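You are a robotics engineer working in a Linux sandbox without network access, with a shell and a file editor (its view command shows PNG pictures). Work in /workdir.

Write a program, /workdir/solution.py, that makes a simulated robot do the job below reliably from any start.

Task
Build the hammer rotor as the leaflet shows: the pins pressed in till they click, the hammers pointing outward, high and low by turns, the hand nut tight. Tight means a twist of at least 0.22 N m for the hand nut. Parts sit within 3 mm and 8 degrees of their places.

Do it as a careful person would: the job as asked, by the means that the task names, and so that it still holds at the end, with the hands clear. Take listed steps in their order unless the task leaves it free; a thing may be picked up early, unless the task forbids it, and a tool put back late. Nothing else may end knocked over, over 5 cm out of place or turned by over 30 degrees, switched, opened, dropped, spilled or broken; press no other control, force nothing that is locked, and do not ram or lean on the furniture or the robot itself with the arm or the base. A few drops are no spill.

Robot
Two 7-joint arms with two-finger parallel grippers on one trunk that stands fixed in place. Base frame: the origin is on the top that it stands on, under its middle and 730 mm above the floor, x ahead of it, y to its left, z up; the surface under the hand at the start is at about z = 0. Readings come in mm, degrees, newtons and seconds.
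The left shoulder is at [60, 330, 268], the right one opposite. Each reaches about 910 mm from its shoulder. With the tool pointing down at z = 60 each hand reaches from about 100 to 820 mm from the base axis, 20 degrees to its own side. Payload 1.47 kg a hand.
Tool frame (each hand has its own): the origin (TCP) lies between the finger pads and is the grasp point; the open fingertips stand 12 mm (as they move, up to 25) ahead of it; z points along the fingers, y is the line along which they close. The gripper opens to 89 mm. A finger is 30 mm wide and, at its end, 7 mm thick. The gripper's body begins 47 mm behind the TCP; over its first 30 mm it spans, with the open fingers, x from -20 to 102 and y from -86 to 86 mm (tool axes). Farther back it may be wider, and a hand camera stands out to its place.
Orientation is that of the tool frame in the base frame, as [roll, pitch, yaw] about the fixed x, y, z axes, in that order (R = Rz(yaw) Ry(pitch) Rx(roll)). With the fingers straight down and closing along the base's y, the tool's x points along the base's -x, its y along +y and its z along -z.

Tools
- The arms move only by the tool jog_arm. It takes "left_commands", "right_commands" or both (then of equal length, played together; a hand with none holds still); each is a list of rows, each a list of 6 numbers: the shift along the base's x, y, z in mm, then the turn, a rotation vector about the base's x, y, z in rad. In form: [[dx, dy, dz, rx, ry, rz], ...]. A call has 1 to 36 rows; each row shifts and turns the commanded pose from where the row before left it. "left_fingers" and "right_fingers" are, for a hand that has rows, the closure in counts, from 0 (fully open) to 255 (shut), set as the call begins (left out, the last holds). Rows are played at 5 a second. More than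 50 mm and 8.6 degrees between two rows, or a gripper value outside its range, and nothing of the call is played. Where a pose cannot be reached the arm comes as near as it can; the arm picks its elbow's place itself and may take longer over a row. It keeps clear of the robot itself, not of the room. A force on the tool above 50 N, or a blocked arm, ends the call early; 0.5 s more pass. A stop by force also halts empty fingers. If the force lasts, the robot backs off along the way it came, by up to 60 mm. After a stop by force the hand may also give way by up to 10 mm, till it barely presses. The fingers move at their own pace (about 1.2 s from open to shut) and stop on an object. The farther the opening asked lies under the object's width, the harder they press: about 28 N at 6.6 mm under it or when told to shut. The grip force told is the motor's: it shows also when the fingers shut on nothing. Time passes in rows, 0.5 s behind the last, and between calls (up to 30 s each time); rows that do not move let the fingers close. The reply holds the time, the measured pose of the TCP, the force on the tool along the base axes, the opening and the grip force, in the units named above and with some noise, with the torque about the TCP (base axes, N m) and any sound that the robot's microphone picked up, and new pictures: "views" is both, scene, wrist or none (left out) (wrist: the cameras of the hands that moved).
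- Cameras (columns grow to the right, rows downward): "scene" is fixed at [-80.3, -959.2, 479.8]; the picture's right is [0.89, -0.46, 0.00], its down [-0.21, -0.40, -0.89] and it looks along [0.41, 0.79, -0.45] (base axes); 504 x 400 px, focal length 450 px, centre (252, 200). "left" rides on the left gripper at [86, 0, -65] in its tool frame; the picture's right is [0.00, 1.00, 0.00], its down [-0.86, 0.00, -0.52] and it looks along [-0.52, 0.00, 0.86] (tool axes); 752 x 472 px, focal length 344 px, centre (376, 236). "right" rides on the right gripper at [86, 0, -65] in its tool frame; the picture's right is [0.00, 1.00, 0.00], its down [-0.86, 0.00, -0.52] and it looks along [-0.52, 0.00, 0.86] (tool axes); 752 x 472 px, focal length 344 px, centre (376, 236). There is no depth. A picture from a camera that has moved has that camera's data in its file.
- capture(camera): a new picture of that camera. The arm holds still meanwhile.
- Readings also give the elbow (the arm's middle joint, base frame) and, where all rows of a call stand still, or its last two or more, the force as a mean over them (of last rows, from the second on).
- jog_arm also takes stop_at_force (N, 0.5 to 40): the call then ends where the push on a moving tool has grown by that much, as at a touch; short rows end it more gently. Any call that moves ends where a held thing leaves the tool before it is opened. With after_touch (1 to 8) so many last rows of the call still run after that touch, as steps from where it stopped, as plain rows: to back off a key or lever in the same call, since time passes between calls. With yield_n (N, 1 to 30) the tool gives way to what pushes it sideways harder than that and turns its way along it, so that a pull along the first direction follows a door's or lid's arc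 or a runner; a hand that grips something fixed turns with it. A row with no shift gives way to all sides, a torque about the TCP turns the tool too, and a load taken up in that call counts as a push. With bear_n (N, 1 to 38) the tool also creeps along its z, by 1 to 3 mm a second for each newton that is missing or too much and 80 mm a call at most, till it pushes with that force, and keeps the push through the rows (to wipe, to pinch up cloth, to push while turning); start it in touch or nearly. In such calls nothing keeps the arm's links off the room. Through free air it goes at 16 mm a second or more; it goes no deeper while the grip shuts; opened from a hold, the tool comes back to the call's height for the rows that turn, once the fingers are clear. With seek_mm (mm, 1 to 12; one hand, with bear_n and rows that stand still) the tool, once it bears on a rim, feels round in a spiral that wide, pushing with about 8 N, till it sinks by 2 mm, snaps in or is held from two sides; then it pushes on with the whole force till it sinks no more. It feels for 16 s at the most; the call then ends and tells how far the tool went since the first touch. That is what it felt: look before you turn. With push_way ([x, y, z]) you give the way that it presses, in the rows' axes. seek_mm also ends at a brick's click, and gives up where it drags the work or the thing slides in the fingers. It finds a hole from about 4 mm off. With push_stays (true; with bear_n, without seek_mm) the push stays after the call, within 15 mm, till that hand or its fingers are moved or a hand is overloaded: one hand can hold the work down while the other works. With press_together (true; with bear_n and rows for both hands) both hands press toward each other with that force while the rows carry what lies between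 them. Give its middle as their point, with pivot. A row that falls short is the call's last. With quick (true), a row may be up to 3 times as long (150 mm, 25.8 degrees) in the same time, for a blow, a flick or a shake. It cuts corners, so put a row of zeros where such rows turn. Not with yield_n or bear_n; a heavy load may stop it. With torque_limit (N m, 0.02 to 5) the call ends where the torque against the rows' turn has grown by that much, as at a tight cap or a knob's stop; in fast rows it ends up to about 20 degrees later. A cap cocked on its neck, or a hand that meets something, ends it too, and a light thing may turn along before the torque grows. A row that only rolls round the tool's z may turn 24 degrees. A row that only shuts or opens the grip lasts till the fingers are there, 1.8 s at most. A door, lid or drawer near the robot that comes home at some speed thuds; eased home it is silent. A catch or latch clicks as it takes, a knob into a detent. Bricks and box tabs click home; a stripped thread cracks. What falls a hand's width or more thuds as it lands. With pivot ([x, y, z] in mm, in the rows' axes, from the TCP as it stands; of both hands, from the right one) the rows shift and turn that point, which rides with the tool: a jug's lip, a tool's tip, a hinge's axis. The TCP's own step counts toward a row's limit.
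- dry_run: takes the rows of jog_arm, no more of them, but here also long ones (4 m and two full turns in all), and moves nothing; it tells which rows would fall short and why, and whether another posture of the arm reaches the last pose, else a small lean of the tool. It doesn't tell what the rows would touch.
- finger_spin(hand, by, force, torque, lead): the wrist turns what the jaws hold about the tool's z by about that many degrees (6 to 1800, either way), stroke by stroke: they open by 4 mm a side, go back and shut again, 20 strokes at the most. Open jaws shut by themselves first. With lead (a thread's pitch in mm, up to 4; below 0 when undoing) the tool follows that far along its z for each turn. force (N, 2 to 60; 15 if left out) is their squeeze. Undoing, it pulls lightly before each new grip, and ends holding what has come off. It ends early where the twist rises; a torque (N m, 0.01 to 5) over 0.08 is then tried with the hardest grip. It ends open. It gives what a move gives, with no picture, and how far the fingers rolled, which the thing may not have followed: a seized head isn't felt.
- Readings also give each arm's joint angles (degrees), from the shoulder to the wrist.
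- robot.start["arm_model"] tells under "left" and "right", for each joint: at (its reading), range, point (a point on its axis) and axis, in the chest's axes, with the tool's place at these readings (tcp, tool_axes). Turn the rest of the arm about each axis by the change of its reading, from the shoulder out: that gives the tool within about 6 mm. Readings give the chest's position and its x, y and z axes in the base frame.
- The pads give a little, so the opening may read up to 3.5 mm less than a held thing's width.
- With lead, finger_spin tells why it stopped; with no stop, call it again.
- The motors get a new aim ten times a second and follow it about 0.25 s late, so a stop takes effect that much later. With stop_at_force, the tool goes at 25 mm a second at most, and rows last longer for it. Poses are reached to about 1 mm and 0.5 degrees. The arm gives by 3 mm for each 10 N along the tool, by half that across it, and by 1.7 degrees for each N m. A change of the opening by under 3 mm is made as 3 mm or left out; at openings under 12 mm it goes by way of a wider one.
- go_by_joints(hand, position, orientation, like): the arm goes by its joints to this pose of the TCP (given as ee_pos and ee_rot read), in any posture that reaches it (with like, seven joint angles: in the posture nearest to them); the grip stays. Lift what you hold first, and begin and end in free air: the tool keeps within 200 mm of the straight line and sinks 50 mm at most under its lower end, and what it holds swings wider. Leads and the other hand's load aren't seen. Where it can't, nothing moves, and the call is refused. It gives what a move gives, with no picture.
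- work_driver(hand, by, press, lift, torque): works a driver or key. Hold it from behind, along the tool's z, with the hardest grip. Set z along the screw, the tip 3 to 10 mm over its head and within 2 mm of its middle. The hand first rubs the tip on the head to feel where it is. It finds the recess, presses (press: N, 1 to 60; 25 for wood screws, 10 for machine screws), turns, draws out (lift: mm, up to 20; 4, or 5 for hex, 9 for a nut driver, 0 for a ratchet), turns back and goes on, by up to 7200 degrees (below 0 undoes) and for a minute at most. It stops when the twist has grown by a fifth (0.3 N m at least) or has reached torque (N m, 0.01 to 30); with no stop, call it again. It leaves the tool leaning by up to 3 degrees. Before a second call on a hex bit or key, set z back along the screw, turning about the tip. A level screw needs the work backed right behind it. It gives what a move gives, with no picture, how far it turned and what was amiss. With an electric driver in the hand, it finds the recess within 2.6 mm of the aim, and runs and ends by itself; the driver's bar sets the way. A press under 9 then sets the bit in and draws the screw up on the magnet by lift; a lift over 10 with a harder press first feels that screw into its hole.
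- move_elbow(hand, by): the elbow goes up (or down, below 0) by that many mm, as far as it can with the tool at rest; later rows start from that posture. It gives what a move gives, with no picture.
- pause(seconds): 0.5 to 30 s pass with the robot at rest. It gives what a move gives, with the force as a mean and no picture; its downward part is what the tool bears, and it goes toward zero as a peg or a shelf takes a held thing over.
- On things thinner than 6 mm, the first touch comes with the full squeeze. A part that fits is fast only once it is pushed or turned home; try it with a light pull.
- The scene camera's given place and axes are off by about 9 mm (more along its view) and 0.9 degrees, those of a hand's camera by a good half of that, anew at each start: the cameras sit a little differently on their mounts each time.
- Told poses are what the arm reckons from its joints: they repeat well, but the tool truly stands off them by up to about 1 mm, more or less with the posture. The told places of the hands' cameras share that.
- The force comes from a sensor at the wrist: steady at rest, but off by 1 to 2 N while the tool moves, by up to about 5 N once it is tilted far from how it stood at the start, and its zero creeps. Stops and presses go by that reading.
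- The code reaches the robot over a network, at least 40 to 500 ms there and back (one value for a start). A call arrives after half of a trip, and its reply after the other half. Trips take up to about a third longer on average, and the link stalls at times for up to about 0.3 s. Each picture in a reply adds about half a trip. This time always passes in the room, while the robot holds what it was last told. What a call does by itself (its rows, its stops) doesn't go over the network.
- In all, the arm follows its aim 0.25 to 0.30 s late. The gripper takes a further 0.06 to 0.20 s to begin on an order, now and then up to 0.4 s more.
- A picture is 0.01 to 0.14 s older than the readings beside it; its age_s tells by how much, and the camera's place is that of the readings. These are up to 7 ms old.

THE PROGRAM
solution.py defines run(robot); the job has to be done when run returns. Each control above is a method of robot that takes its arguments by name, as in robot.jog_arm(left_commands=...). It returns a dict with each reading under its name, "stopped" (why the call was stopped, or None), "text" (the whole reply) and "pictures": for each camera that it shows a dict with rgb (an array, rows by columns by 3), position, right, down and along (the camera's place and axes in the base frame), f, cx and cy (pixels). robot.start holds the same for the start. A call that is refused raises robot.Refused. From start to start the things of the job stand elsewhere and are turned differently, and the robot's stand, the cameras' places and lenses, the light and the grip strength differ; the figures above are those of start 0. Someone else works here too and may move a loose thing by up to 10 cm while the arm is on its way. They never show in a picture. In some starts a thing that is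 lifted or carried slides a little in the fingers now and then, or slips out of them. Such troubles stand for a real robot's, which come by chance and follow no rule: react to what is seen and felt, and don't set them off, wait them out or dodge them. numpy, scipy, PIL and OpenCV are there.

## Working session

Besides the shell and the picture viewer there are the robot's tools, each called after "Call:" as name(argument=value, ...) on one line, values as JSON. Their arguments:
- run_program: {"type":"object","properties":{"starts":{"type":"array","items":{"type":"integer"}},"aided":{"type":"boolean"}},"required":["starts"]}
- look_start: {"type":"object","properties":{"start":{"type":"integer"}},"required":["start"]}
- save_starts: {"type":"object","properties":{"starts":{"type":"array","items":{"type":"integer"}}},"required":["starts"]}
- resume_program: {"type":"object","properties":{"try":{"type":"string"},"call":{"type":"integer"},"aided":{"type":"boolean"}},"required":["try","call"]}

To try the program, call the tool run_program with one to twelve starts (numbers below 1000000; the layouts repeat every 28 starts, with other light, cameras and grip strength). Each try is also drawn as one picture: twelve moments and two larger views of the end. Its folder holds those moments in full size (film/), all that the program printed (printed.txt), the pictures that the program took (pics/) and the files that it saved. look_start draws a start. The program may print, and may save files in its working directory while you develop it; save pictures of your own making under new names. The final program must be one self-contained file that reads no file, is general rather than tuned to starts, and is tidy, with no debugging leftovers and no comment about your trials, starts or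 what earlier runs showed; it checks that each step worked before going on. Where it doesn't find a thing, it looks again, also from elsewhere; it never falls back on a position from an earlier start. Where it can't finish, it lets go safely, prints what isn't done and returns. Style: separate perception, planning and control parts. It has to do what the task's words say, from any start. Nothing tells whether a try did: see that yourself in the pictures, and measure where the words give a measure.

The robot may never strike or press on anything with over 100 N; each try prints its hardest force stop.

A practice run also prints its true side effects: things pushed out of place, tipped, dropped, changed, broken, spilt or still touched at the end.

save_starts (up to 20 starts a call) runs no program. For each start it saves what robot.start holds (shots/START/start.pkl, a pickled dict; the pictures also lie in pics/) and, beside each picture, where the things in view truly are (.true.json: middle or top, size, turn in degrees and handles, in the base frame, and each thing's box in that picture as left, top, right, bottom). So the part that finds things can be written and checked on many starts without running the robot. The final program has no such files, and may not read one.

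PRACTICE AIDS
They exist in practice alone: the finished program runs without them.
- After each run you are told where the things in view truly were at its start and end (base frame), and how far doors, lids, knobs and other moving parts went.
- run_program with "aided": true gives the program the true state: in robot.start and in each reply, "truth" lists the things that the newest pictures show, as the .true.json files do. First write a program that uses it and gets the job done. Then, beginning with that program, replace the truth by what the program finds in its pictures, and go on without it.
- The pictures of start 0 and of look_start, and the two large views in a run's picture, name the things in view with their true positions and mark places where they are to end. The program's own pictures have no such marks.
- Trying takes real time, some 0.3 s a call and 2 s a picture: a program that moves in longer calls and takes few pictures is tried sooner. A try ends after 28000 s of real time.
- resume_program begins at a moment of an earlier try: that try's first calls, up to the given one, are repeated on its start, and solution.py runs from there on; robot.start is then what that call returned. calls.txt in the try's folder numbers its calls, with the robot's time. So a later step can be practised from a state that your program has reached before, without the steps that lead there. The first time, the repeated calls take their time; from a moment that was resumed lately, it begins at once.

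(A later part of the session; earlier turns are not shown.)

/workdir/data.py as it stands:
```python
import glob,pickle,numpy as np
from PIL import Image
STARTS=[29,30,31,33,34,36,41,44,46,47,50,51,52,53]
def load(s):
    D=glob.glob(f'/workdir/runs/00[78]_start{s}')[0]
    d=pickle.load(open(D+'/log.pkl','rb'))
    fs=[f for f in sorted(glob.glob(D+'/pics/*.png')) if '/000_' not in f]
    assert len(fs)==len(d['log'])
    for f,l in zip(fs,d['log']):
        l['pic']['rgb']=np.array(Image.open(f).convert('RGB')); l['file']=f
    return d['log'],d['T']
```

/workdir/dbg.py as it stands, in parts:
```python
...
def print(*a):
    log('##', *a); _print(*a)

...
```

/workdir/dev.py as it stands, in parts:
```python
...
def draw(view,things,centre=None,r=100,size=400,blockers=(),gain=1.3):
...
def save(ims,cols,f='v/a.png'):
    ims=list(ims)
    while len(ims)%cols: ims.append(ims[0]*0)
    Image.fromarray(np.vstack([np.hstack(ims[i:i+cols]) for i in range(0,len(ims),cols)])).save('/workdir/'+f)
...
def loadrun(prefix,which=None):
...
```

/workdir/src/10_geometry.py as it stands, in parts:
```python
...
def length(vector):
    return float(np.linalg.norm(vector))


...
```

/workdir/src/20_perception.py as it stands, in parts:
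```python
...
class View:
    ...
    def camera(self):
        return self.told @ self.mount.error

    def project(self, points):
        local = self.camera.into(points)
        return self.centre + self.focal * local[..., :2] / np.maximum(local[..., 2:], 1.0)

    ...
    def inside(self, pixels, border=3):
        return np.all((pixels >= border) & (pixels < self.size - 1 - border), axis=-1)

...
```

View /workdir/runs/035_start326/film.png

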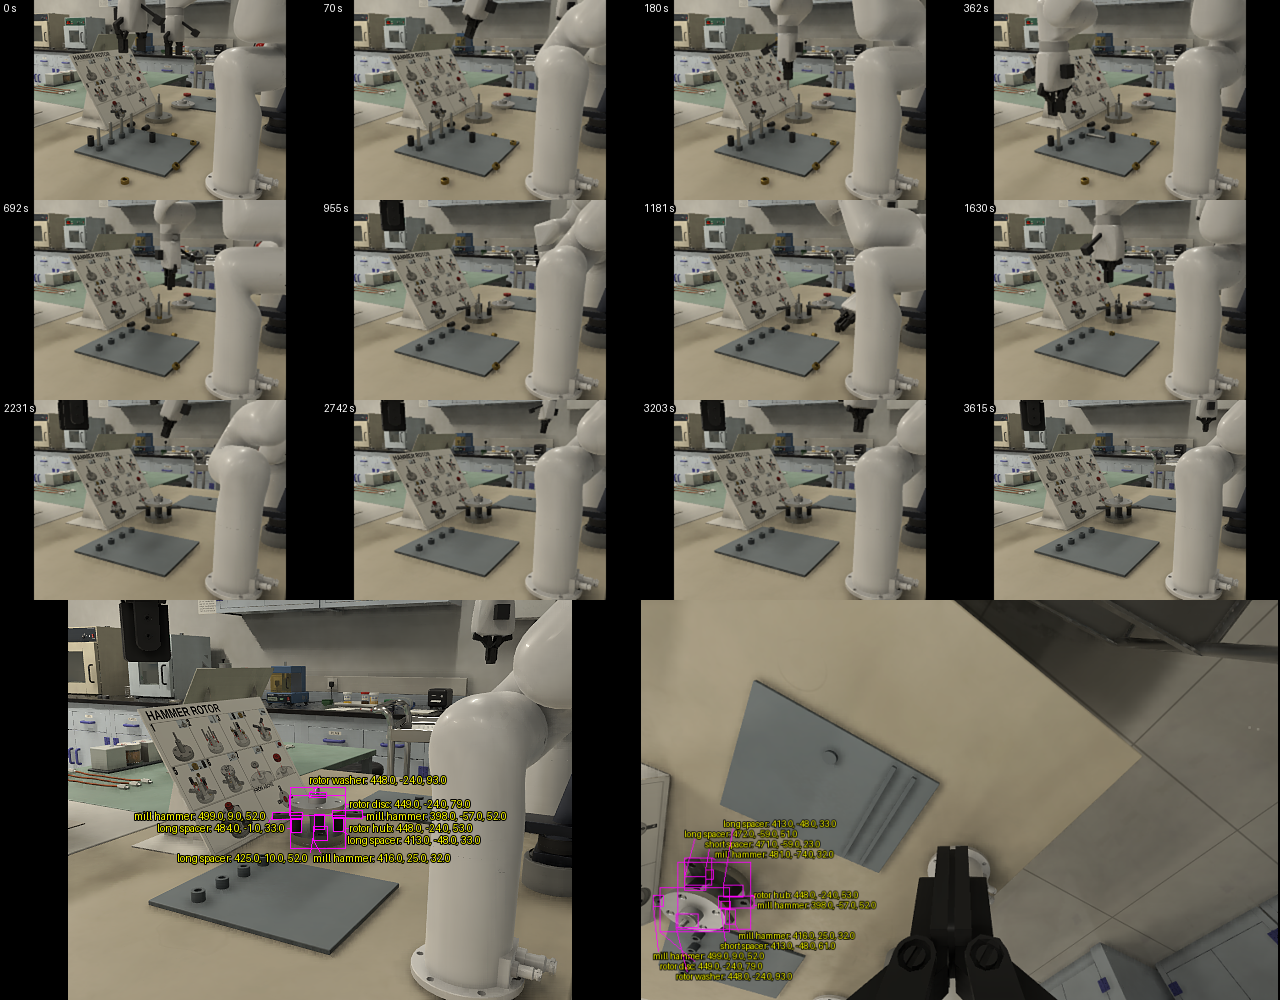

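```bash
cd /workdir && ./lg 035_start326 | sed -n 1203,1222p | cut -c1-260; ls keep/035_start326 | grep png | awk -F_ '$1>=1190 && $1<=1320' | tr '\n' ' ' | cut -c1-1500; cat mont.py
```

```text
1190 t2148 {left 18} [249.2 600.1 370.4] [179.9 0.1 55.1] F [-0.8 1.5 0.4] T [-0.27 -0.12 0.0] w 44.0 0.1 ez548  | 
1192 t2151 {right 11 f95} [494.2 -428.5 106.4] [180.0 0.0 -15.5] F [-0.5 1.0 0.9] T [-0.13 -0.11 -0.01] w 55.2 0.1 ez553  | 
  # plan hand nut right [ 494. -428.   16.] T0 direct lean0 [ 0.  0. 21.] cost0.0
1193 t2152 {right 1 views: wrist} [494.1 -428.6 106.4] [180.0 -0.1 -15.6] F [-0.5 1.0 0.9] T [-0.14 -0.11 -0.01] w 55.2 0.1 ez554  | 
  # track hand nut [ 0.8 -0.5  0. ] [-0.   0.   0.4] q0.80 n90 
1194 t2156 {right 18 stop_at_force: 6} [494.7 -429.1 36.4] [180.0 0.0 -15.1] F [-0.7 0.9 1.0] T [-0.13 -0.16 -0.01] w 55.2 0.0 ez535  | 
1195 t2158 {right 1 f255} [494.5 -428.9 36.2] [180.0 0.0 -15.1] F [-0.7 1.1 1.3] T [-0.17 -0.15 -0.02] w 39.7 22.8 ez535  | 
1196 t2160 {right 4} [494.4 -428.7 66.4] [180.0 0.0 -15.1] F [-0.7 0.7 0.5] T [-0.09 -0.14 -0.02] w 39.7 22.4 ez545  | 
== mark 1196 holding hand nut wall2606
1198 t2162 {right 14} [483.9 -338.2 148.6] [-179.9 0.0 -1.3] F [-0.7 0.8 0.8] T [-0.12 -0.14 -0.02] w 0.0 4.2 ez563 STOP | stopped in row 6 (right hand): the held thing left the tool; the commanded pose is now the measured one
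## hand nut: the right arm did not arrive: stopped in row 6 (right hand): the held thing left the tool; the commanded pose is now the measured one
== mark 1198 recover wall2608
1200 t2166 {right 16 f255} [451.6 -282.5 214.4] [179.8 0.3 120.0] F [-0.7 0.9 0.9] T [-0.11 -0.13 -0.02] w 0.0 17.4 ez564  | 
1201 t2167 {right 1 views: wrist} [451.7 -282.6 214.3] [179.8 0.3 119.9] F [-0.7 0.9 0.8] T [-0.1 -0.13 -0.02] w 0.0 17.9 ez563  | 
1203 t2171 {right 16 f255} [548.0 -338.7 214.6] [-179.8 0.1 0.1] F [-0.6 0.9 1.0] T [-0.11 -0.13 -0.01] w 0.0 17.8 ez556  | 
1204 t2172 {right 1 views: wrist} [547.9 -338.4 214.7] [-179.8 0.0 0.2] F [-0.7 1.0 0.9] T [-0.13 -0.13 -0.01] w 0.0 17.2 ez556  | 
1206 t2176 {right 16 f255} [452.3 -393.6 214.5] [-179.9 0.1 -120.0] F [-0.6 1.1 1.0] T [-0.15 -0.12 -0.03] w 0.0 17.6 ez564  | 
1207 t2177 {right 1 views: wrist} [452.4 -393.6 214.4] [-179.9 0.1 -120.0] F [-0.6 1.2 1.0] T [-0.16 -0.12 -0.03] w 0.0 18.2 ez563  | 
1209 t2186 {right 36 f255} [381.8 -1.2 242.8] [-179.8 -0.2 159.9] F [-0.5 0.9 0.8] T [-0.12 -0.11 -0.03] w 0.0 17.1 ez563  | 
1210 t2186 {right 1 views: wrist} [381.9 -1.5 242.8] [-179.8 -0.2 159.8] F [-0.4 0.9 0.7] T [-0.12 -0.11 -0.03] w 0.0 18.0 ez563  | 
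1191_right.png 1195_right.png 1198_right.png 1201_right.png 1204_right.png 1207_right.png 1210_right.png 1213_right.png 1218_left.png 1222_left.png 1225_left.png 1228_left.png 1231_left.png 1234_left.png 1237_left.png 1240_left.png 1244_left.png 1251_left.png 1257_left.png 1262_right.png 1270_right.png 1273_right.png 1276_right.png 1279_right.png 1282_right.png 1285_right.png 1288_right.png 1292_right.png 1295_right.png 1298_right.png 1301_right.png 1304_right.png 1308_right.png 1311_right.png 1316_left.png 1319_left.png 
import sys
from PIL import Image
# usage: mont.py out cols scale rot files...
out,cols,sc,rot=sys.argv[1],int(sys.argv[2]),float(sys.argv[3]),int(sys.argv[4])
ims=[]
for f in sys.argv[5:]:
    box=None
    if '@' in f: f,b=f.split('@'); box=tuple(map(int,b.split(',')))
    m=Image.open(f).convert('RGB').rotate(rot)
    if box: m=m.crop(box)
    ims.append(m.resize((int(m.width*sc),int(m.height*sc)),Image.LANCZOS))
w=max(m.width for m in ims);h=max(m.height for m in ims)
W=Image.new('RGB',(w*cols,h*((len(ims)+cols-1)//cols)))
for i,m in enumerate(ims): W.paste(m,((i%cols)*w,(i//cols)*h))
W.save(out)
```

```bash
cd /workdir && python3 - <<'E'
import glob,cv2,numpy as np,os
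fs=sorted(f for f in glob.glob('keep/035_start326/1[12]*.png')+glob.glob('keep/035_start326/13[01]*.png') if len(os.path.basename(f).split('_')[0])==4 and int(os.path.basename(f)[:4])>=1195)
print(len(fs))
ims=[cv2.putText(cv2.resize(cv2.imread(f),(300,188),interpolation=cv2.INTER_AREA),os.path.basename(f)[:6],(3,14),0,.5,(0,255,255),1) for f in fs[:35]]
while len(ims)%5: ims.append(0*ims[0])
cv2.imwrite('v/a.png',np.vstack([np.hstack(ims[i:i+5]) for i in range(0,len(ims),5)]))
E
grep -n "1198" runs/035_start326/log.txt | head -3 | cut -c1-600; grep -nE "^(119[7-9]|120[0-1])" runs/035_start326/calls.txt | cut -c1-300
```

```text
35
1212:1198 t2162 cpu252 jog_arm {'right_commands': 14} [483.9, -338.2, 148.6] [-179.9, 0.0, -1.3] F [-0.7, 0.8, 0.8] T [-0.12, -0.14, -0.02] w 0.0 4.2 q [16, -3, -17, 134, -1, 49, 1] ez563 STOP | stopped in row 6 (right hand): the held thing left the tool; the commanded pose is now the measured one
1214:== mark 1198 recover cpu252 wall2608
1197:1197 2160.1 s dry_run
1198:1198 2162.0 s jog_arm
1199:1199 2162.3 s dry_run
1200:1200 2166.2 s jog_arm
1201:1201 2167.1 s jog_arm
```

View /workdir/v/a.png

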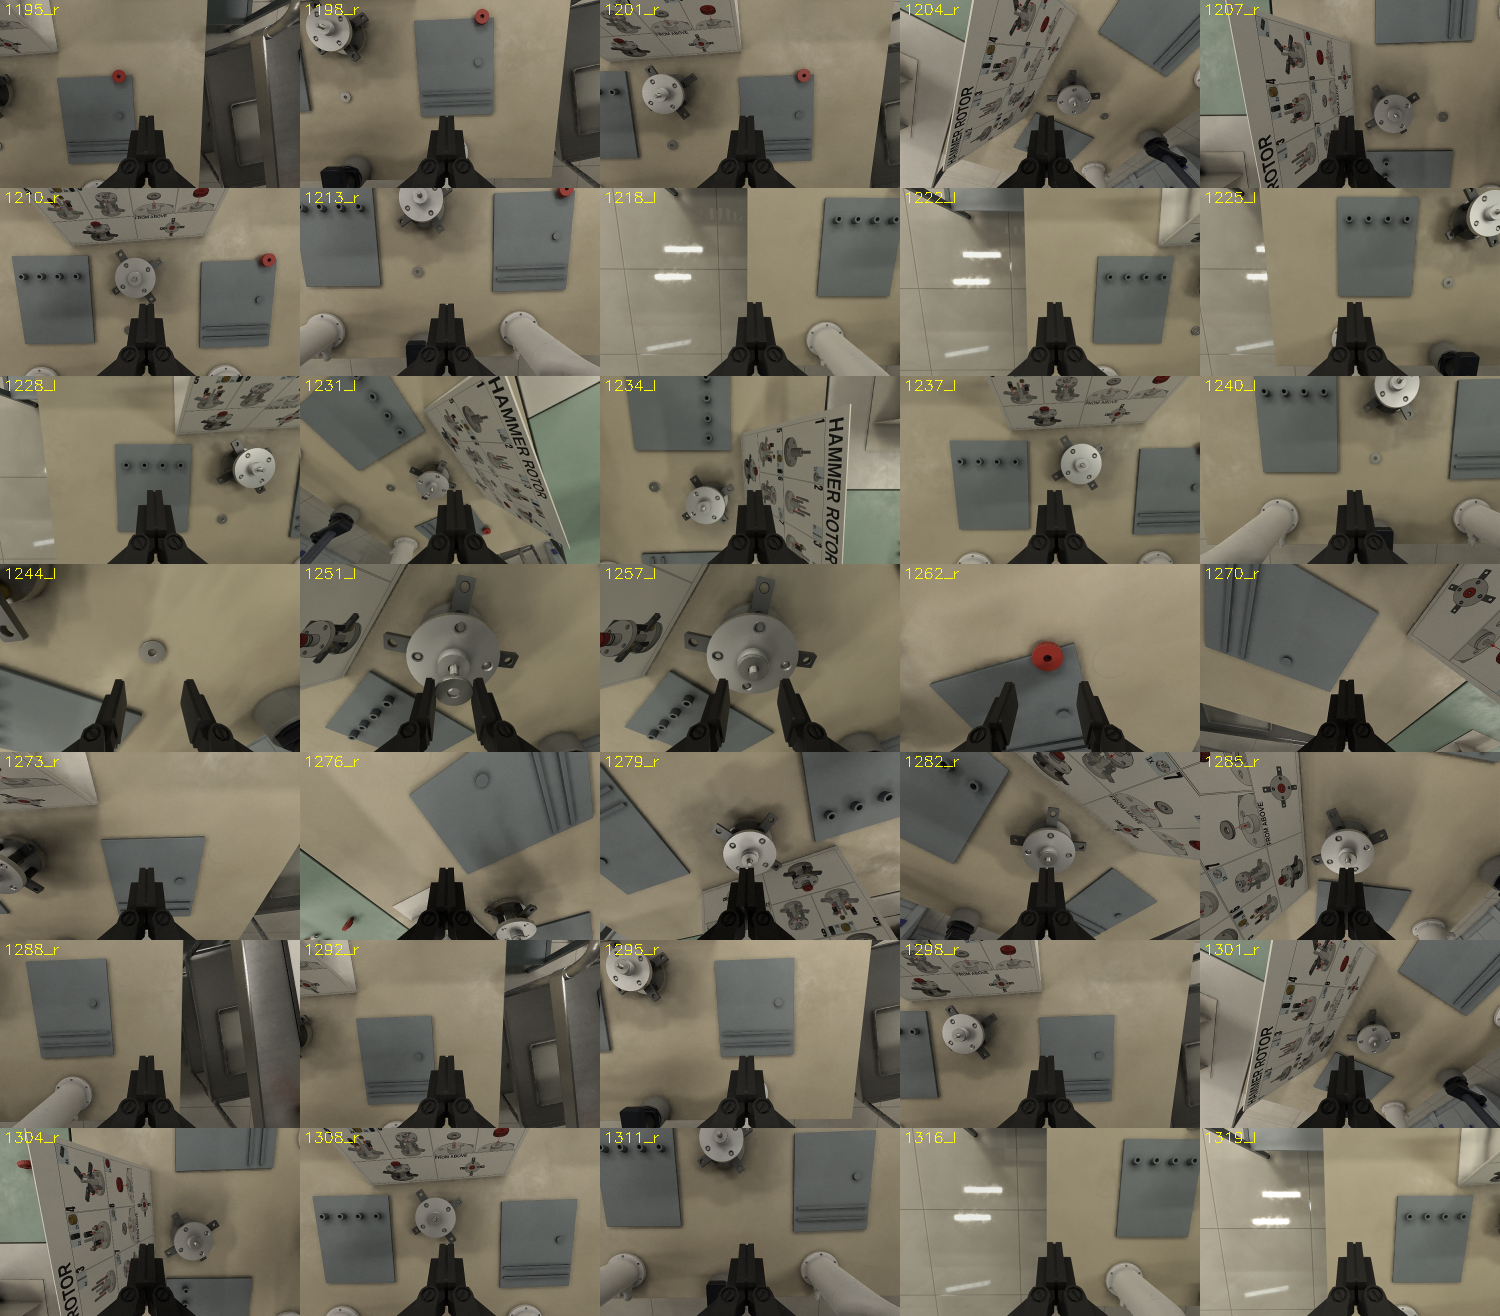

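```bash
cd /workdir && python3 - <<'E'
import json,cv2,numpy as np,glob,os
for f in sorted(glob.glob('keep/035_start326/*.png')):
    n=int(os.path.basename(f).split('_')[0])
    if n<1270 or 'scene' in f: continue
    im=cv2.imread(f).astype(float); j=json.load(open(f[:-4]+'.json'))
    m=((im[...,2]>1.8*im[...,1])&(im[...,2]>60)).astype(np.uint8)
    k,l,s,c=cv2.connectedComponentsWithStats(m)
    for i in range(1,k):
        if s[i,4]<40: continue
        u,v=c[i]
        d=np.array(j['along'])+np.array(j['right'])*(u-j['cx'])/j['f']+np.array(j['down'])*(v-j['cy'])/j['f']
        p=np.array(j['position']); q=p+d*(15-p[2])/d[2]
        ring=im[max(int(v)-30,0):int(v)+30,max(int(u)-30,0):int(u)+30].reshape(-1,3); md=np.median(ring,0)
        if md[1]>md[2]*1.08: print(n,q.round(),s[i,4])
E
```

```text
1276 [ 963. -225.   15.] 259
1328 [ 931. -251.   15.] 656
1450 [ 932. -252.   15.] 606
1573 [ 931. -251.   15.] 630
1695 [ 932. -253.   15.] 612
1818 [ 932. -252.   15.] 623
1940 [ 932. -253.   15.] 604
2062 [ 933. -253.   15.] 580
```

```bash
cd /workdir; ./lg 035_start329 | grep -nE "^(##|==)" | tail -20 | head -8 | cut -c1-200; cat dev.py | head -80; cat t34.py
```

```text
885:== mark 835 done rotor disc wall2027
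893:== mark 841 holding washer wall2040
896:## dropped washer 9 13 [430.  93. 145.] rotor [437. 174.   0.]
897:## washer: injected
898:== mark 844 recover wall2048
999:## washer: no washer is to be seen
1000:== mark 965 recover wall2291
1099:## washer: no washer is to be seen
import glob,sys,time
from data import *
for f in sorted(glob.glob('/workdir/src/*.py')): exec(compile(open(f).read(),f,'exec'),globals())
np.set_printoptions(precision=2,suppress=True,linewidth=200)
def mkview(l,mounts):
    h=l['h']; r=l['read']
    return View(l['pic'],mounts[h],Pose(np.array(r[h+'_ee_pos']),Rotation.from_euler('xyz',r[h+'_ee_rot'],degrees=True).as_matrix()),r[h+'_grip_width'])
def draw(view,things,centre=None,r=100,size=400,blockers=(),gain=1.3):
    if centre is None: c=np.array([376,236]); w,h=376,236; k=size/752
    else: c=view.project(np.array(centre,float)).round(); w=h=r; k=size/(2*r)
    M=np.array([[k,0,-k*(c[0]-w)],[0,k,-k*(c[1]-h)]],float)
    im=cv2.warpAffine(np.clip(view.rgb*gain,0,255).astype('uint8'),M,(int(2*w*k),int(2*h*k)),flags=cv2.INTER_CUBIC)
    for t in things:
        _,px,_=view.outline(t.shape,t.pose,[b for b in blockers if b is not t])
        for p in px@M[:,:2].T+M[:,2]: cv2.circle(im,tuple(np.round(p).astype(int).tolist()),1 if k>1.5 else 0,(0,255,0),-1)
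    return im
def save(ims,cols,f='v/a.png'):
    ims=list(ims)
    while len(ims)%cols: ims.append(ims[0]*0)
    Image.fromarray(np.vstack([np.hstack(ims[i:i+cols]) for i in range(0,len(ims),cols)])).save('/workdir/'+f)
def loadcal(s):
    import os
    L,T=load(s); M={h:Mount() for h in('left','right')}
    for l in L: l['v']=mkview(l,M)
    f=f'/workdir/v/cal{s}.pkl'
    if os.path.exists(f):
        for h,(p,R,k) in pickle.load(open(f,'rb')).items(): M[h].error=Pose(p,R); M[h].known=k
    else:
        for h in M:
            ls=[l for l in L if l['tag']=='calib' and l['h']==h]
            t=[t for t in ls[-1]['truth'] if t['name']=='rotor hub'][0]
            ls=[l for l in ls if l['truth'][0]['centre']==t['centre']]
            g=upright(*t['centre'][:2],0,t['yaw'])
            ls+=[l for l in L if l['tag']=='survey' and l['h']==h and l['truth'][0]['centre']==t['centre'] and len(l['v'].outline(HUB,g)[0])>220 and hub_in_view(l['v'],g).quality>.6]
            t0=time.time(); p=calibrate([l['v'] for l in ls],upright(*t['centre'][:2],0,t['yaw']))
            if p is None: print(s,h,len(ls),M[h].error.p,np.degrees(rotvec_of(M[h].error.R)),None if p is None else (p.p[:2]-t['centre'][:2],round(wrap(p.yaw-t['yaw']),2),np.array([judge([l['v']],HUB,p).quality for l in ls])),round(time.time()-t0,1))
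        pickle.dump({h:(M[h].error.p,M[h].error.R,M[h].known) for h in M},open(f,'wb'))
    return L,T
SH={'hammer pin':PIN,'long spacer':LONG,'short spacer':SHORT,'mill hammer':HAMMER,'rotor disc':DISC,'rotor washer':WASHER,'hand nut':NUT,'rotor hub':HUB}
def world(s):
    N={v.name:v for v in globals().values() if isinstance(v,Shape)}
    return [Thing(N[n],Pose(p,R)) for n,p,R in pickle.load(open(f'/workdir/v/world{s}.pkl','rb'))]
def loadrun(prefix,which=None):
    D=sorted(glob.glob(f'/workdir/runs/{prefix}*'))[-1]
    R=pickle.load(open(D+'/rec.pkl','rb'))['rec']; V=[r for r in R if r['tag']=='view']
    fs=[f for f in sorted(glob.glob(D+'/pics/*.png') or glob.glob(D.replace('/runs/','/keep/')+'/*.png'),key=lambda f:int(f.split('/')[-1].split('_')[0])) if '/000_' not in f][-len(V):]
    N={v.name:v for v in globals().values() if isinstance(v,Shape)}
    P=lambda p,R: Pose(np.array(p),np.array(R)); t=lambda x: Thing(N[x[0]],P(*x[1:]))
    M={h:Mount() for h in('left','right')}
    for h in M: p,Rm,k,*_=R[-1]['state']['hands'][h]; M[h].error=P(p,Rm); M[h].known=k
    out={}
    for r,f in zip(V,fs):
        if which is not None and r['n'] not in which: continue
        r['pic']['rgb']=np.array(Image.open(f).convert('RGB')); v=View(r['pic'],M[r['side']],Pose(*r['tool']),r['opening']); d=r['state']
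        v.side=r['side']; v.file=f; v.rgb=r['pic']['rgb']; v.truth=r.get('truth'); v.parts=[t(x) for x in d['parts']]; v.fixtures=[t(x) for x in d['fixtures']]
        v.rotor=Thing(Group('rotor',[t(x) for x in d['members']]),P(*d['rotor'][1:])) if d['rotor'] else None
        l=d['hands'][v.side][4]; v.load=l and Thing(N[l[0]],v.tool@P(*l[1:])); v.things=[x for x in v.parts+v.fixtures[3:]+[v.rotor,v.load] if x]
        out[r['n']]=v
    return out
class FakeRobot:
    Refused=RuntimeError
    def __init__(s,start): s.start=start
def loadjob(prefix,call):
    """Job with the state that a run had at that call."""
    D=sorted(glob.glob(f'/workdir/runs/{prefix}*'))[-1]
    R=pickle.load(open(D+'/rec.pkl','rb')); r=[r for r in R['rec'] if r['n']<=call][-1]
    src=open('/workdir/dbg.py').read(); g=globals()
    g['_SHAPES']={v.name:v for v in list(g.values()) if isinstance(v,Shape)}
    exec(src[src.index('class _Bare'):src.index('_REC = []')],g)
    job=Job(FakeRobot(R['start'])); restore(job,r['state'])
    for h in job.hands: h.aim=h.pose=rest_pose(h.kinematics)
    return job
from t20 import *
src=open('dbg.py').read(); exec(src[src.index('def dump'):src.index('class _Bare')])
import dev,os
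def jobat(run,d,count=19,fresh=False):
    job=loadjob(run,d); f=f'v/job_{run}_{d}.pkl'
    for h in job.hands: h.load=None
    if os.path.exists(f) and not fresh:
        st,bare,low=pickle.load(open(f,'rb')); dev.restore(job,st); job.world.table=TableTop(bare,low); return job
    R=pickle.load(open(glob.glob(f'runs/{run}*')[0]+'/rec.pkl','rb'))['rec']
    V=list(loadrun(run,[r['n'] for r in R if r['tag']=='view' and r['n']>d][:count]).values())
    t=time.time(); job.lookout.read_table(V); print('t %.0f'%(time.time()-t))
    T={(t['name'],tuple(t['centre'])):t for v in V for t in v.truth or []}
    for p in job.world.parts:
        c=[t for t in T.values() if t['name'].endswith(p.shape.name)]
        if c:
            t=min(c,key=lambda t:length(np.array(t['centre'])-p.pose.p)); e=np.array(t['centre'])-p.pose.p
            if length(e)>3 or p.pose.tilt>5: print(p.shape.name,p.pose.p,'T%d'%p.pose.tilt,e,t.get('tilt'))
    print('missing',{s.name:job.world.missing(s) for s in PART_COUNTS if job.world.missing(s)})
    pickle.dump((dump(job),job.world.table.bare,job.world.table.low),open(f,'wb')); job.V=V; return job
if __name__=='__main__':
    for a in sys.argv[1:]:
        run,d=a.split(':'); job=jobat(run,int(d),fresh=True); print(run,plans(job,[p for p in job.world.parts if p.pose.tilt>5 or length(p.pose.p-job.world.rotor.pose.p)<150]))
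```

```bash
cd /workdir && cat > t53.py <<'E'
from dev import *
run,d=sys.argv[1],int(sys.argv[2]); c=np.array(list(map(float,sys.argv[3].split(','))))
R=pickle.load(open(glob.glob(f'runs/{run}*')[0]+'/rec.pkl','rb'))['rec']
V=loadrun(run,[r['n'] for r in R if r['tag']=='view' and r['n']>d][:int(sys.argv[4]) if len(sys.argv)>4 else 34])
ims=[]
for n,v in sorted(V.items(),key=lambda a:length(a[1].camera.p-c)):
    if v.inside(v.project(c),12) and len(ims)<12:
        ims.append(cv2.putText(draw(v,[],c,60,300),str(n),(3,14),0,.5,(255,255,0),1))
        print(n,v.camera.p.round(),[(t['centre'],t.get('tilt'),t.get('size')) for t in v.truth or [] if length(np.array(t['centre'])-c)<40])
save(ims,4)
E
python3 t53.py 035_start329 844 463,15,17
```

```text
847 [322.  74. 292.] [([463.0, 15.0, 17.0], 90, [34.0, 34.0, 4.0])]
850 [581. 124. 292.] [([463.0, 15.0, 17.0], 90, [34.0, 34.0, 4.0])]
856 [319.  70. 322.] [([463.0, 15.0, 17.0], 90, [34.0, 34.0, 4.0])]
859 [585. 123. 322.] [([463.0, 15.0, 17.0], 90, [34.0, 34.0, 4.0])]
853 [408. 323. 293.] [([463.0, 15.0, 17.0], 90, [34.0, 34.0, 4.0])]
911 [494. -55. 438.] [([463.0, 15.0, 17.0], 90, [34.0, 34.0, 4.0])]
884 [486.  63. 453.] [([463.0, 15.0, 17.0], 90, [34.0, 34.0, 4.0])]
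862 [407. 327. 323.] [([463.0, 15.0, 17.0], 90, [34.0, 34.0, 4.0])]
930 [ 435. -164.  438.] [([463.0, 15.0, 17.0], 90, [34.0, 34.0, 4.0])]
956 [427. 160. 453.] [([463.0, 15.0, 17.0], 90, [34.0, 34.0, 4.0])]
908 [ 578. -140.  439.] [([463.0, 15.0, 17.0], 90, [34.0, 34.0, 4.0])]
914 [294. -85. 438.] [([463.0, 15.0, 17.0], 90, [34.0, 34.0, 4.0])]
```

View /workdir/v/a.png

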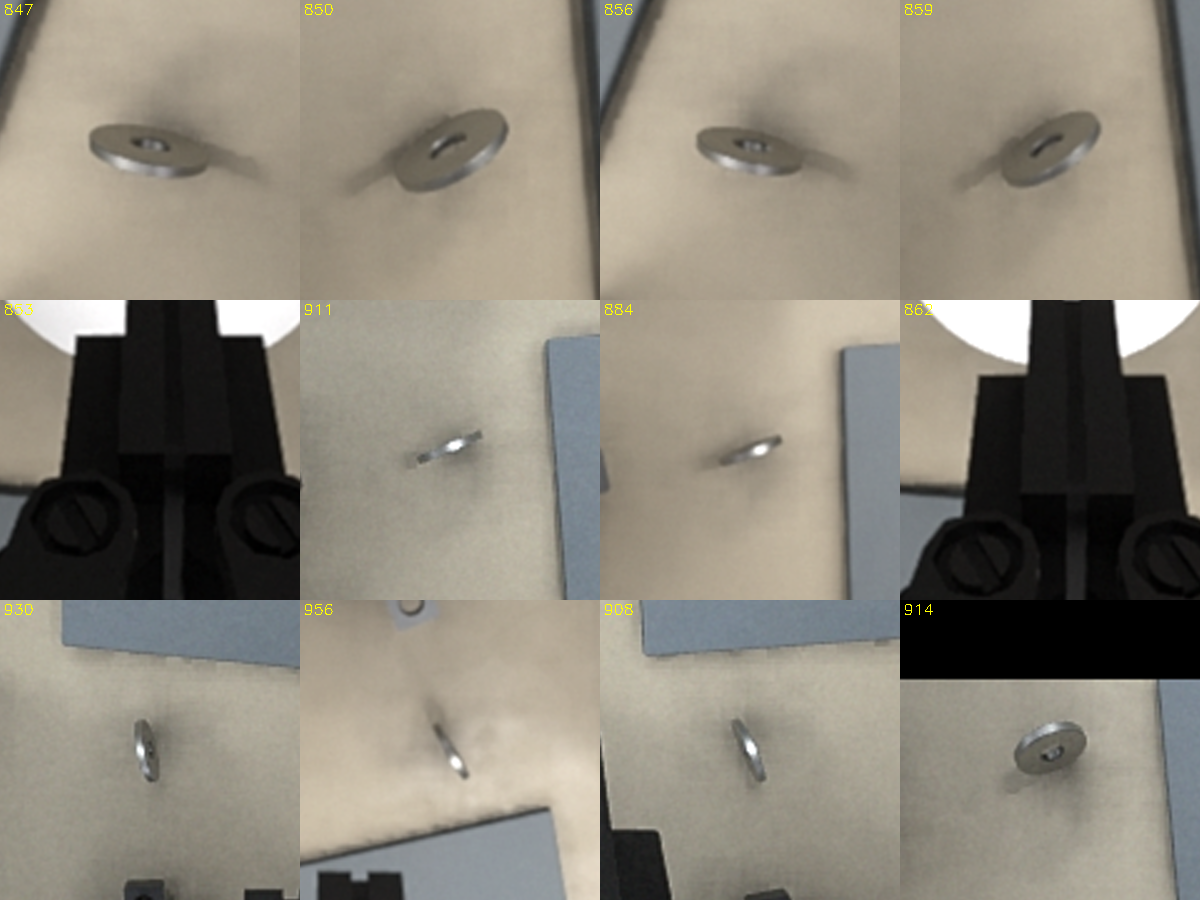

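```bash
cd /workdir && wc -l src/*.py; grep -nE "^(def|class) " src/30_planning.py
```

```text
    17 src/00_head.py
   304 src/10_geometry.py
    86 src/15_shapes.py
   253 src/20_perception.py
   563 src/25_find.py
   656 src/30_planning.py
   317 src/40_control.py
   410 src/50_job.py
  2606 total
18:class Seat:
25:def leaflet_steps():
46:class World:
102:class Kinematics:
167:def line(start, goal, step=40.0):
174:def sweep(kinematics, start, goal, round_shoulder):
189:def drawn_back(tool, by=HOVER):
193:def hand_shape(opening, load=None):
198:def overhead(hand, tool):
203:def route(world, kinematics, start, goal, hand, back=0.0):
222:def routes(world, kinematics, start, goal, hand):
228:def side_up(shape, pose):
241:class Grasp:
259:def straight_grasps(part):
280:def closing_lines(shape, pose):
299:def leaning_grasps(world, part):
327:def fit_fingers(world, part, grasp):
345:def with_room(world, part, options):
356:def entry_height(seat):
362:def tool_at_seat(world, seat, spin, inhand):
366:def over_seat(tool, seat):
371:def choose_spin(world, hand, seat, inhand, wrist):
391:def reachable(world, kinematics, tool):
397:def plan_fetch(world, hands, part, seat):
422:class Release(NamedTuple):
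430:def releases(shape, inhand, width, leeway=0.0):
447:def free_spots(world, kinematics, shape, near, but=()):
475:def resting_places(world, kinematics, load, width, start, release, room=6, but=()):
497:def plan_restage(world, hands, part, must_stand=False):
518:def come_to_rest(world, load, tool):
524:def plan_set_down(world, hands, hand, seat=None):
542:def ways_out(world, part):
555:def plan_push(world, hands, part):
580:def plan_swing(world, kinematics, seat, goal):
595:def free_turn(world, kinematics, tool, opening, centre, most):
605:def plan_stroke(world, kinematics, nut):
619:def plan_views(world, kinematics, point, distance, count, slant=30, skew=0):
641:def survey_poses(kinematics, second_look):
653:def rest_pose(kinematics):
```

```bash
cd /workdir && sed -n 228,580p src/30_planning.py
```

```text
def side_up(shape, pose):
    """The same resting pose with the part's z upward, where both its faces are alike."""
    flip = pose.R[2, 2] < 0 and shape not in ONE_WAY_UP
    return Pose(pose.p, pose.R @ about_x(180)) if flip else pose


# Width of each part between the pads, and how far below its top the fingertips reach.
GRIPS = {PIN: (10, 28), LONG: (19.5, 17), SHORT: (19.5, 8), HAMMER: (22, 6.5),
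         DISC: (35.5, 12), WASHER: (34, 6), NUT: (40, 11)}
FLOOR_ROOM = 1.2


@dataclass(eq=False)
class Grasp:
    """A tool pose on a part; inhand is the part's pose in the tool frame."""
    tool: Pose
    inhand: Pose
    width: float
    cost: float = 0.0
    opening: float = 0.0

    @property
    def hover(self):
        return drawn_back(self.tool)

    @property
    def in_and_out(self):
        """The way from the hover to the part, and away with it."""
        return [self.tool, self.tool.raised(LIFT), self.hover.raised(LIFT), self.hover.raised(2 * LIFT)]


def straight_grasps(part):
    """Grasps from the part's upper face, from which it can go straight onto the rotor."""
    shape, pose = part.shape, side_up(part.shape, part.pose)
    if pose.R[2, 2] < math.cos(math.radians(75 if shape is DISC else 50)):
        return
    width, depth = GRIPS[shape]
    if shape is HAMMER:
        choices = [(pose @ upright(0, 0, 0, end), -9, lean, yaw)
                   for end in (0, 180) for lean in (0, 13, 24) for yaw in (0, 180)]
    elif pose.tilt > 12:
        uphill = pose @ upright(0, 0, 0, heading(pose.R[2]))
        choices = [(uphill, shift, 0, yaw) for shift in (0, 4, 7) for yaw in (0, 180)]
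    else:
        choices = [(pose @ upright(0, 0, 0, yaw), shift, 0, 0) for yaw in range(0, 360, 15) for shift in (0, -8, 8)]
    for (frame, shift, lean, yaw), lift in itertools.product(choices, (0, 1.3 + max(depth - 2 * shape.top, 0))):
        tips = Pose(np.array([shift, 0, shape.top - depth + lift]), about_y(lean) @ about_z(yaw) @ FINGERS_DOWN)
        tool = drawn_back(frame @ tips, fingertip(width))
        inhand = tool.inverse() @ (frame if shape is HAMMER else pose)
        yield Grasp(tool, inhand, width, 3 * lift + lean / 3 + 0.8 * abs(shift))


def closing_lines(shape, pose):
    """Yields the level lines along which a part can be pinched: direction, width and points of contact."""
    axis, solid = pose.R[:, 2], shape.solids[0]
    if shape is HAMMER:
        for k in range(3):
            if abs(pose.R[2, k]) < 0.3:
                spans = [[0] if j == k else np.linspace(-1, 1, 7) * min(solid.high[j], 8) for j in range(3)]
                contacts = list(itertools.product(*spans))
                yield from ((side * pose.R[:, k], 2 * solid.high[k], contacts) for side in (1, -1))
        return
    spine = np.linspace(solid.z0, solid.z1, 41)[:, None] * UP
    if pose.tilt < 5:
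        yield from ((level(yaw), GRIPS[shape][0], spine) for yaw in range(0, 360, 15))
        return
    yield from ((side * unit(np.cross(axis, UP)), GRIPS[shape][0], spine) for side in (1, -1))
    if pose.tilt > 80:
        yield from ((side * level(heading(axis)), 2 * shape.top, circle(0.7 * solid.radius, 16)[0]) for side in (1, -1))


def leaning_grasps(world, part):
    """Grasps with the tool leaning about the line of closing, as deep as the floor allows."""
    shape, pose = part.shape, side_up(part.shape, part.pose)
    floors = [thing for thing in world.floors() if thing.distance(pose.p) < 70]
    for closing, width, contacts in closing_lines(shape, pose):
        contacts, tip, slender = pose.out(contacts), fingertip(width), shape is PIN and width < PIN.top
        sideways = unit(np.cross(closing, UP))
        plumb = np.column_stack([-sideways, closing, np.cross(closing, sideways)])
        tips = np.array(list(itertools.product(np.linspace(-PAD_HALF_WIDTH, PAD_HALF_WIDTH, 13),
                                               np.array([-1, 1]) * (width / 2 + 5), [tip, tip - 6])))
        for lean in range(-55, 56, 5):
            R, grasps = plumb @ about_y(lean), []
            for shift in (-20, 0, 20) if slender else range(-12, 13, 3):
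                lag = PAD_HALF_WIDTH * np.sign(R[2, 0]) * R[:, 0] * (slender and pose.tilt > 45 and abs(lean) > 15)
                tool = Pose(contacts.mean(0) + shift * sideways + lag - tip * R[:, 2], R)
                sinks = np.arange(8, -12, -0.5) if shape is not DISC else np.array([5.5 - 15.5 * abs(R[2, 0])])
                trials = tool.out(tips) - sinks[:, None, None] * UP
                room = np.min([trials[..., 2]] + [floor.distance(trials) for floor in floors], axis=(0, 2))
                tool = tool.raised(-sinks[np.argmax(room > FLOOR_ROOM)])
                x, _, z = tool.into(contacts).T
                held = np.clip(np.minimum(PAD_HALF_WIDTH - np.abs(x), tip - z) / 3, 0, 1).mean()
                held *= 11 if slender else 1
                if held > 0.3 and room.max() > FLOOR_ROOM:
                    cost = 25 * (1 - min(held, 0.8)) + (lean / 20) ** 2 + abs(shift) / 50
                    grasps.append(Grasp(tool, tool.inverse() @ pose, width, cost))
            yield from dict.fromkeys(grasps[:1] + sorted(grasps, key=lambda grasp: grasp.cost)[:1] + grasps[-1:])


def fit_fingers(world, part, grasp):
    """The grasp with the opening that leaves most room, and dearer if that is little; None if too little."""
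    if world.floor_gap(Thing(hand_shape(grasp.width), grasp.tool)) < FLOOR_ROOM - 0.5:
        return None
    obstacles, options = world.obstacles([part]), []
    for play in (8.0, 4.0):
        hand = hand_shape(min(grasp.width + 2 * play, WIDEST))
        room = min(gap(Thing(hand, drawn_back(grasp.tool, back)), obstacles, 12) for back in (0, 25, HOVER))
        room *= world.floor_gap(Thing(hand, grasp.tool)) > FLOOR_ROOM - 0.5
        options.append((min(room, 1.5 * play), play))
        if room > 6:
            break
    room, play = max(options)
    if room <= 2:
        return None
    return replace(grasp, cost=grasp.cost + 12 - room, opening=min(grasp.width + 2 * play, WIDEST))


def with_room(world, part, options):
    """Yields the (cost, hand, grasp, ...) options that the fingers fit, cheapest first, without their cost."""
    fitted = []
    for cost, hand, grasp, *rest in sorted(options, key=lambda option: option[0]) + [(math.inf, None, None)]:
        fitted.sort(key=lambda option: option[0])
        while fitted and fitted[0][0] <= cost:
            yield fitted.pop(0)[1:]
        if grasp and not world.has_failed(hand, grasp.tool) and (roomy := fit_fingers(world, part, grasp)):
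            fitted.append((cost + roomy.cost - grasp.cost, hand, roomy, *rest))


def entry_height(seat):
    """How far above its seat a part first meets the rotor."""
    tip = {PIN: FLANGE_TOP, DISC: SHAFT_TOP, WASHER: SHAFT_TOP, NUT: SHAFT_TOP}.get(seat.shape, PIN_FOOT + 2 * PIN.top)
    return tip - (seat.pose.p[2] + seat.shape.bottom)


def tool_at_seat(world, seat, spin, inhand):
    return world.rotor.pose @ seat.pose @ upright(0, 0, 0, spin) @ inhand.inverse()


def over_seat(tool, seat):
    """The tool pose from which the seat is looked at, with the part above the top of the rotor."""
    return tool.raised(SHAFT_TOP + 16 - (seat.pose.p[2] + seat.shape.bottom))


def choose_spin(world, hand, seat, inhand, wrist):
    """The turn of a held part about its axis that suits the hand best at the seat; None if none does."""
    kinematics, shape, options = hand.kinematics, hand_shape(GRIPS[seat.shape][0] + 10), []
    for spin in range(0, 360, {HAMMER: 360, DISC: 90}.get(seat.shape, 10)):
        tool = tool_at_seat(world, seat, spin, inhand)
        if (angles := kinematics.posture(tool, world.fixtures)) is not None:
            outward = world.rotor.pose.R @ (seat.pose.p * [1, 1, 0]) / PIN_CIRCLE
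            cost = abs(angles[6] - wrist) / 100 + max(abs(angles[6]) - 125, 0) / 8 - 2 * outward @ tool.R[:, 0]
            options.append((cost + 3 * world.has_failed(hand, tool), spin, tool))
    best = (math.inf, None)
    for cost, spin, tool in sorted(options, key=lambda option: option[0]):
        if cost >= best[0]:
            break
        room = gap(Thing(shape, tool.raised(3)), world.things(), 4) * (lowest(shape, tool) > 10)
        cost += 4 - room
        if room > 2 and cost < best[0] and kinematics.posture(over_seat(tool, seat), world.fixtures) is not None:
            best = (cost, spin)
    return best[1]


def reachable(world, kinematics, tool):
    """Whether the arm can come in to a tool pose and lift off from it."""
    poses = (tool, drawn_back(tool), tool.raised(40))
    return all(kinematics.posture(pose, world.fixtures) is not None for pose in poses)


def plan_fetch(world, hands, part, seat):
    """Yields (hand, grasp), best first, with which the part can be taken straight to its seat."""
    options, grasps = [], straight_grasps(part)
    if part.shape is PIN and part.pose.tilt > 45:
        grasps = [grasp for grasp in leaning_grasps(world, part)
                  if grasp.inhand.R[2, 2] < -0.6 and grasp.inhand.into([0, 0, fingertip(grasp.width)])[2] > -15]
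    for hand, grasp in itertools.product(hands, grasps):
        if (angles := hand.kinematics.posture(grasp.tool, world.fixtures)) is not None:
            reach = max(hand.kinematics.radius(thing.pose.p) for thing in (part, world.rotor))
            strain = abs(angles[6]) / 90 + max(abs(angles[6]) - 110, 0) / 5 + max(reach - 500, 0) / 15 + 3 * hand.parked
            options.append((grasp.cost + strain, hand, grasp, angles[6]))
    refused = dict.fromkeys(hands, 0)
    for hand, grasp, wrist in with_room(world, part, options):
        if (refused[hand] < 6 and not world.has_failed(hand, grasp.tool)
                and reachable(world, hand.kinematics, grasp.tool)):
            if choose_spin(world, hand, seat, grasp.inhand, wrist) is not None:
                yield hand, grasp
            else:
                refused[hand] += 1


# How far from upright a part may be let go and still come to rest on its face.
TIPPING = {SHORT: 40, HAMMER: 25, WASHER: 40, NUT: 30, DISC: 5, LONG: 0, PIN: 0}


class Release(NamedTuple):
    """A way to set a held part down: the tool's lean, the part's height, and whether it ends upright."""
    cost: float
    lean: float
    height: float
    stands: bool


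def releases(shape, inhand, width, leeway=0.0):
    """The best release that leaves a held part upright, and the best that does not; with leeway it may topple."""
    fingers, options = finger_shape(width).surface, {True: [], False: []}
    exact = math.degrees(math.atan2(inhand.R[0, 2], -inhand.R[2, 2]))
    for lean in (*range(-55, 56, 5), wrap(exact, 180)):
        R = FINGERS_DOWN @ about_y(lean)
        pose = side_up(shape, Pose(np.zeros(3), R @ inhand.R))
        stands = pose.R[2, 2] > 0 and pose.tilt < TIPPING[shape] + 1.5
        if abs(lean) <= 56 and (stands or pose.tilt > 86 or leeway):
            foot = -pose.out(shape.surface)[:, 2].min()
            fall = max(0.0, 0.8 - ((fingers - inhand.p) @ R[2]).min() - foot)
            if fall < leeway + (3.0 if TIPPING[shape] or not stands else 0.8):
                cost = 2 * fall + (lean / 25) ** 2 + (pose.tilt / 10 if stands else 109 - pose.tilt / 10)
                options[stands].append(Release(cost, lean, foot + fall, stands))
    return [min(ways) for ways in options.values() if ways]


def free_spots(world, kinematics, shape, near, but=()):
    """Places with room to set a part down and to take it up again, the handiest first."""
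    if shape is PIN:
        for rack in (thing for thing in world.fixtures if thing.shape is SOCKETS):
            for point in rack.pose.out([(x, y, BOARD_TOP) for x, y in SOCKET_PLACES]):
                if all(part.distance(point + 20 * UP) > 8 for part in world.parts if part not in but):
                    yield point
        return
    points = np.append(kinematics.shoulder[:2], 0) + grid(560, 20)
    points = points[(points[:, 0] > 190) & (np.linalg.norm(points[:, :2] - kinematics.shoulder[:2], axis=1) > 270)]
    room = np.full(len(points), 90.0)
    for thing in world.things(but):
        if thing.shape is BOARD:
            beyond = (np.abs(thing.pose.into(points)[:, :2]) - BOARD.solids[0].high[:2]).max(1)
            points[beyond < 0, 2] = BOARD_TOP
            room = np.minimum(room, np.abs(beyond) + 15)
        else:
            room = np.minimum(room, thing.distance(points * [1, 1, 0] + 14 * UP) - 40 * (thing is world.rotor))
    cost = np.linalg.norm(points - near, axis=1) + 0.5 * np.linalg.norm(points - world.rotor.pose.p, axis=1) - 6 * room
    taken = []
    for k in np.argsort(cost):
        point = points[k]
        if (room[k] > shape.extent + 28 and all(length(point - other) > 45 for other in taken)
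                and (point[2] > 0 or world.table.is_bare(point, shape.extent + 15))):
            taken.append(point)
            yield point


def resting_places(world, kinematics, load, width, start, release, room=6, but=()):
    """Yields tool poses at which a held part rests on a free spot, with so much room round the hand.

    A part that is left lying has its top toward the arm, from where it can be taken aslant and stood up.
    """
    hand, wrist = hand_shape(width + 16), kinematics.solve(start)[0][6]
    like = HAMMER if load.shape is PIN and not release.stands else load.shape
    for spot in itertools.islice(free_spots(world, kinematics, like, start.p, but), 8):
        options, outward = [], level(kinematics.bearing(spot)) * (load.shape in ONE_WAY_UP)
        for yaw in range(0, 360, 15):
            R = about_z(yaw) @ FINGERS_DOWN @ about_y(release.lean)
            tool = Pose(spot + release.height * UP - R @ load.pose.p, R)
            if (angles := kinematics.posture(tool, world.fixtures)) is not None:
                options.append((abs(angles[4]) / 20 + abs(angles[5] - 80) / 25 + abs(angles[6] - wrist) / 90
                                + max(abs(angles[6]) - 120, 0) / 10 + 8 * outward @ R @ load.pose.R[:, 2], tool))
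        for _, tool in sorted(options, key=lambda option: option[0]):
            ways = (tool, tool.raised(40), drawn_back(tool, 40))
            if (all(gap(Thing(hand, pose), world.obstacles(but), 10) > room for pose in ways)
                    and world.floor_gap(Thing(hand, tool)) > 0 and reachable(world, kinematics, tool)):
                yield tool


def plan_restage(world, hands, part, must_stand=False):
    """Yields (hand, grasp), best first, with which the part can be set down better than it lies."""
    options = []
    for grasp in leaning_grasps(world, part):
        for release, hand in itertools.product(releases(part.shape, grasp.inhand, grasp.width)[:1], hands):
            outward = level(hand.kinematics.bearing(part.pose.p))
            wrist = hand.kinematics.radius(grasp.tool.out([0, 0, -247]))
            strain = 6 * abs(np.cross(outward, grasp.tool.R[:, 2])[2]) + ((wrist - 450) / 150) ** 2
            if 170 < wrist < 725 and (release.stands or not must_stand):
                options.append((grasp.cost + release.cost + strain, hand, grasp, release))
    for _, hand, grasp, release in sorted(options, key=lambda option: option[0]):
        if (not world.has_failed(hand, grasp.tool) and reachable(world, hand.kinematics, grasp.tool)
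                and (grasp := fit_fingers(world, part, grasp))):
            load = Thing(part.shape, grasp.inhand)
            places = resting_places(world, hand.kinematics, load, grasp.width, grasp.tool, release, but=[part])
            lifted, shape = grasp.tool.raised(LIFT), hand_shape(grasp.width, load)
            if any(any(routes(world, hand.kinematics, lifted, tool.raised(LIFT), shape))
                   for tool in itertools.islice(places, 3)):
                yield hand, grasp


def come_to_rest(world, load, tool):
    """The part as it will lie once it is let go at that tool pose."""
    pose = squared(side_up(load.shape, tool @ load.pose))
    return Thing(load.shape, pose.raised(support_heights(pose.p, world.fixtures) - lowest(load.shape, pose)))


def plan_set_down(world, hands, hand, seat=None):
    """Yields tool poses at which a hand may let go of its load; the later ones have little room or a small fall.

    A part for a seat that cannot be stood up at once is best laid so that the next grasp can right it.
    """
    def can_be_righted(tool):
        part = come_to_rest(world, load, tool)
        return any(plan_fetch(world, hands, part, seat)) or any(plan_restage(world, hands, part, must_stand=True))

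    load, width = hand.load, hand.load_width
    for leeway in (0, 12):
        for release, room in itertools.product(releases(load.shape, load.pose, width, leeway), (6, 3)):
            places, trials = itertools.tee(resting_places(world, hand.kinematics, load, width, hand.aim, release, room))
            if seat and not release.stands:
                yield from itertools.islice(filter(can_be_righted, itertools.islice(trials, 0, None, 3)), 4)
            yield from itertools.islice(places, 10)


def ways_out(world, part):
    """Yields (room won, heading) for the level directions in which a part can slide into the open."""
    obstacles = world.obstacles([part])
    before = gap(part, obstacles, 40)
    for bearing in range(0, 360, 15):
        poses = [part.pose.shifted(share * PUSH * level(bearing)) for share in (0.2, 0.4, 0.7, 1)]
        rooms = [gap(Thing(part.shape, pose), obstacles, 40) for pose in poses]
        if (min(rooms) > min(before, 2) - 1.5 and rooms[-1] > min(before + 5, 35)
                and all(gap(Thing(part.shape, pose.raised(4)), world.floors()) > -2.5 for pose in poses)
                and (support_heights(poses[-1].p, world.fixtures) > 0 or world.table.bears(poses[-1].p))):
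            yield rooms[-1] - before, bearing


def plan_push(world, hands, part):
    """Yields (hand, start, end), best first: tool poses between which the shut fingertips push a part free."""
    def is_free(tool, backs=(0,), others=None):
        fists = (Thing(fist, drawn_back(tool, back)) for back in backs)
        return all(gap(thing, others or obstacles, 4) > 2.5 and world.floor_gap(thing) > FLOOR_ROOM for thing in fists)

    fist, obstacles, options = hand_shape(0), world.obstacles([part]), []
    leans = [about_x(angle) for angle in (0, 25, -25, 45, -45)] + [about_y(angle) for angle in (-25, -45, 25)]
    foot, top = part.surface()[:, 2].min(), part.surface()[:, 2].max()
    for (room, bearing), lean, yaw in itertools.product(ways_out(world, part), leans, (0, 90, 180, 270)):
        R = about_z(bearing) @ lean @ about_z(yaw) @ FINGERS_DOWN
        tool = Pose(part.pose.p - fingertip(0) * R[:, 2], R)
        for z in {foot + 2, max(foot + 2, top - 10)}:
            cost = tool.tilt / 3 + 4 * (yaw % 180 == 0) + (z - foot) / 4 - room
            options.append((cost, level(bearing), tool.raised(z - lowest(fist, tool))))
    for _, way, tool in sorted(options, key=lambda option: option[0]):
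        behind = (tool.shifted(-back * way) for back in range(12, 150, 3))
        start = next((pose for pose in behind if gap(Thing(fist, pose), [part], 4) > 3), tool)
        if is_free(start, (0, 20, 45, HOVER), obstacles + [part]):
            ends = list(itertools.takewhile(is_free, (start.shifted(step * way) for step in range(10, PUSH + 6, 5))))
            for hand in hands if len(ends) > 3 and is_free(ends[-1], (20, 45, HOVER)) else ():
                if all(reachable(world, hand.kinematics, pose) for pose in (start, ends[-1])):
                    yield hand, start, ends[-1]


def plan_swing(world, kinematics, seat, goal):
```

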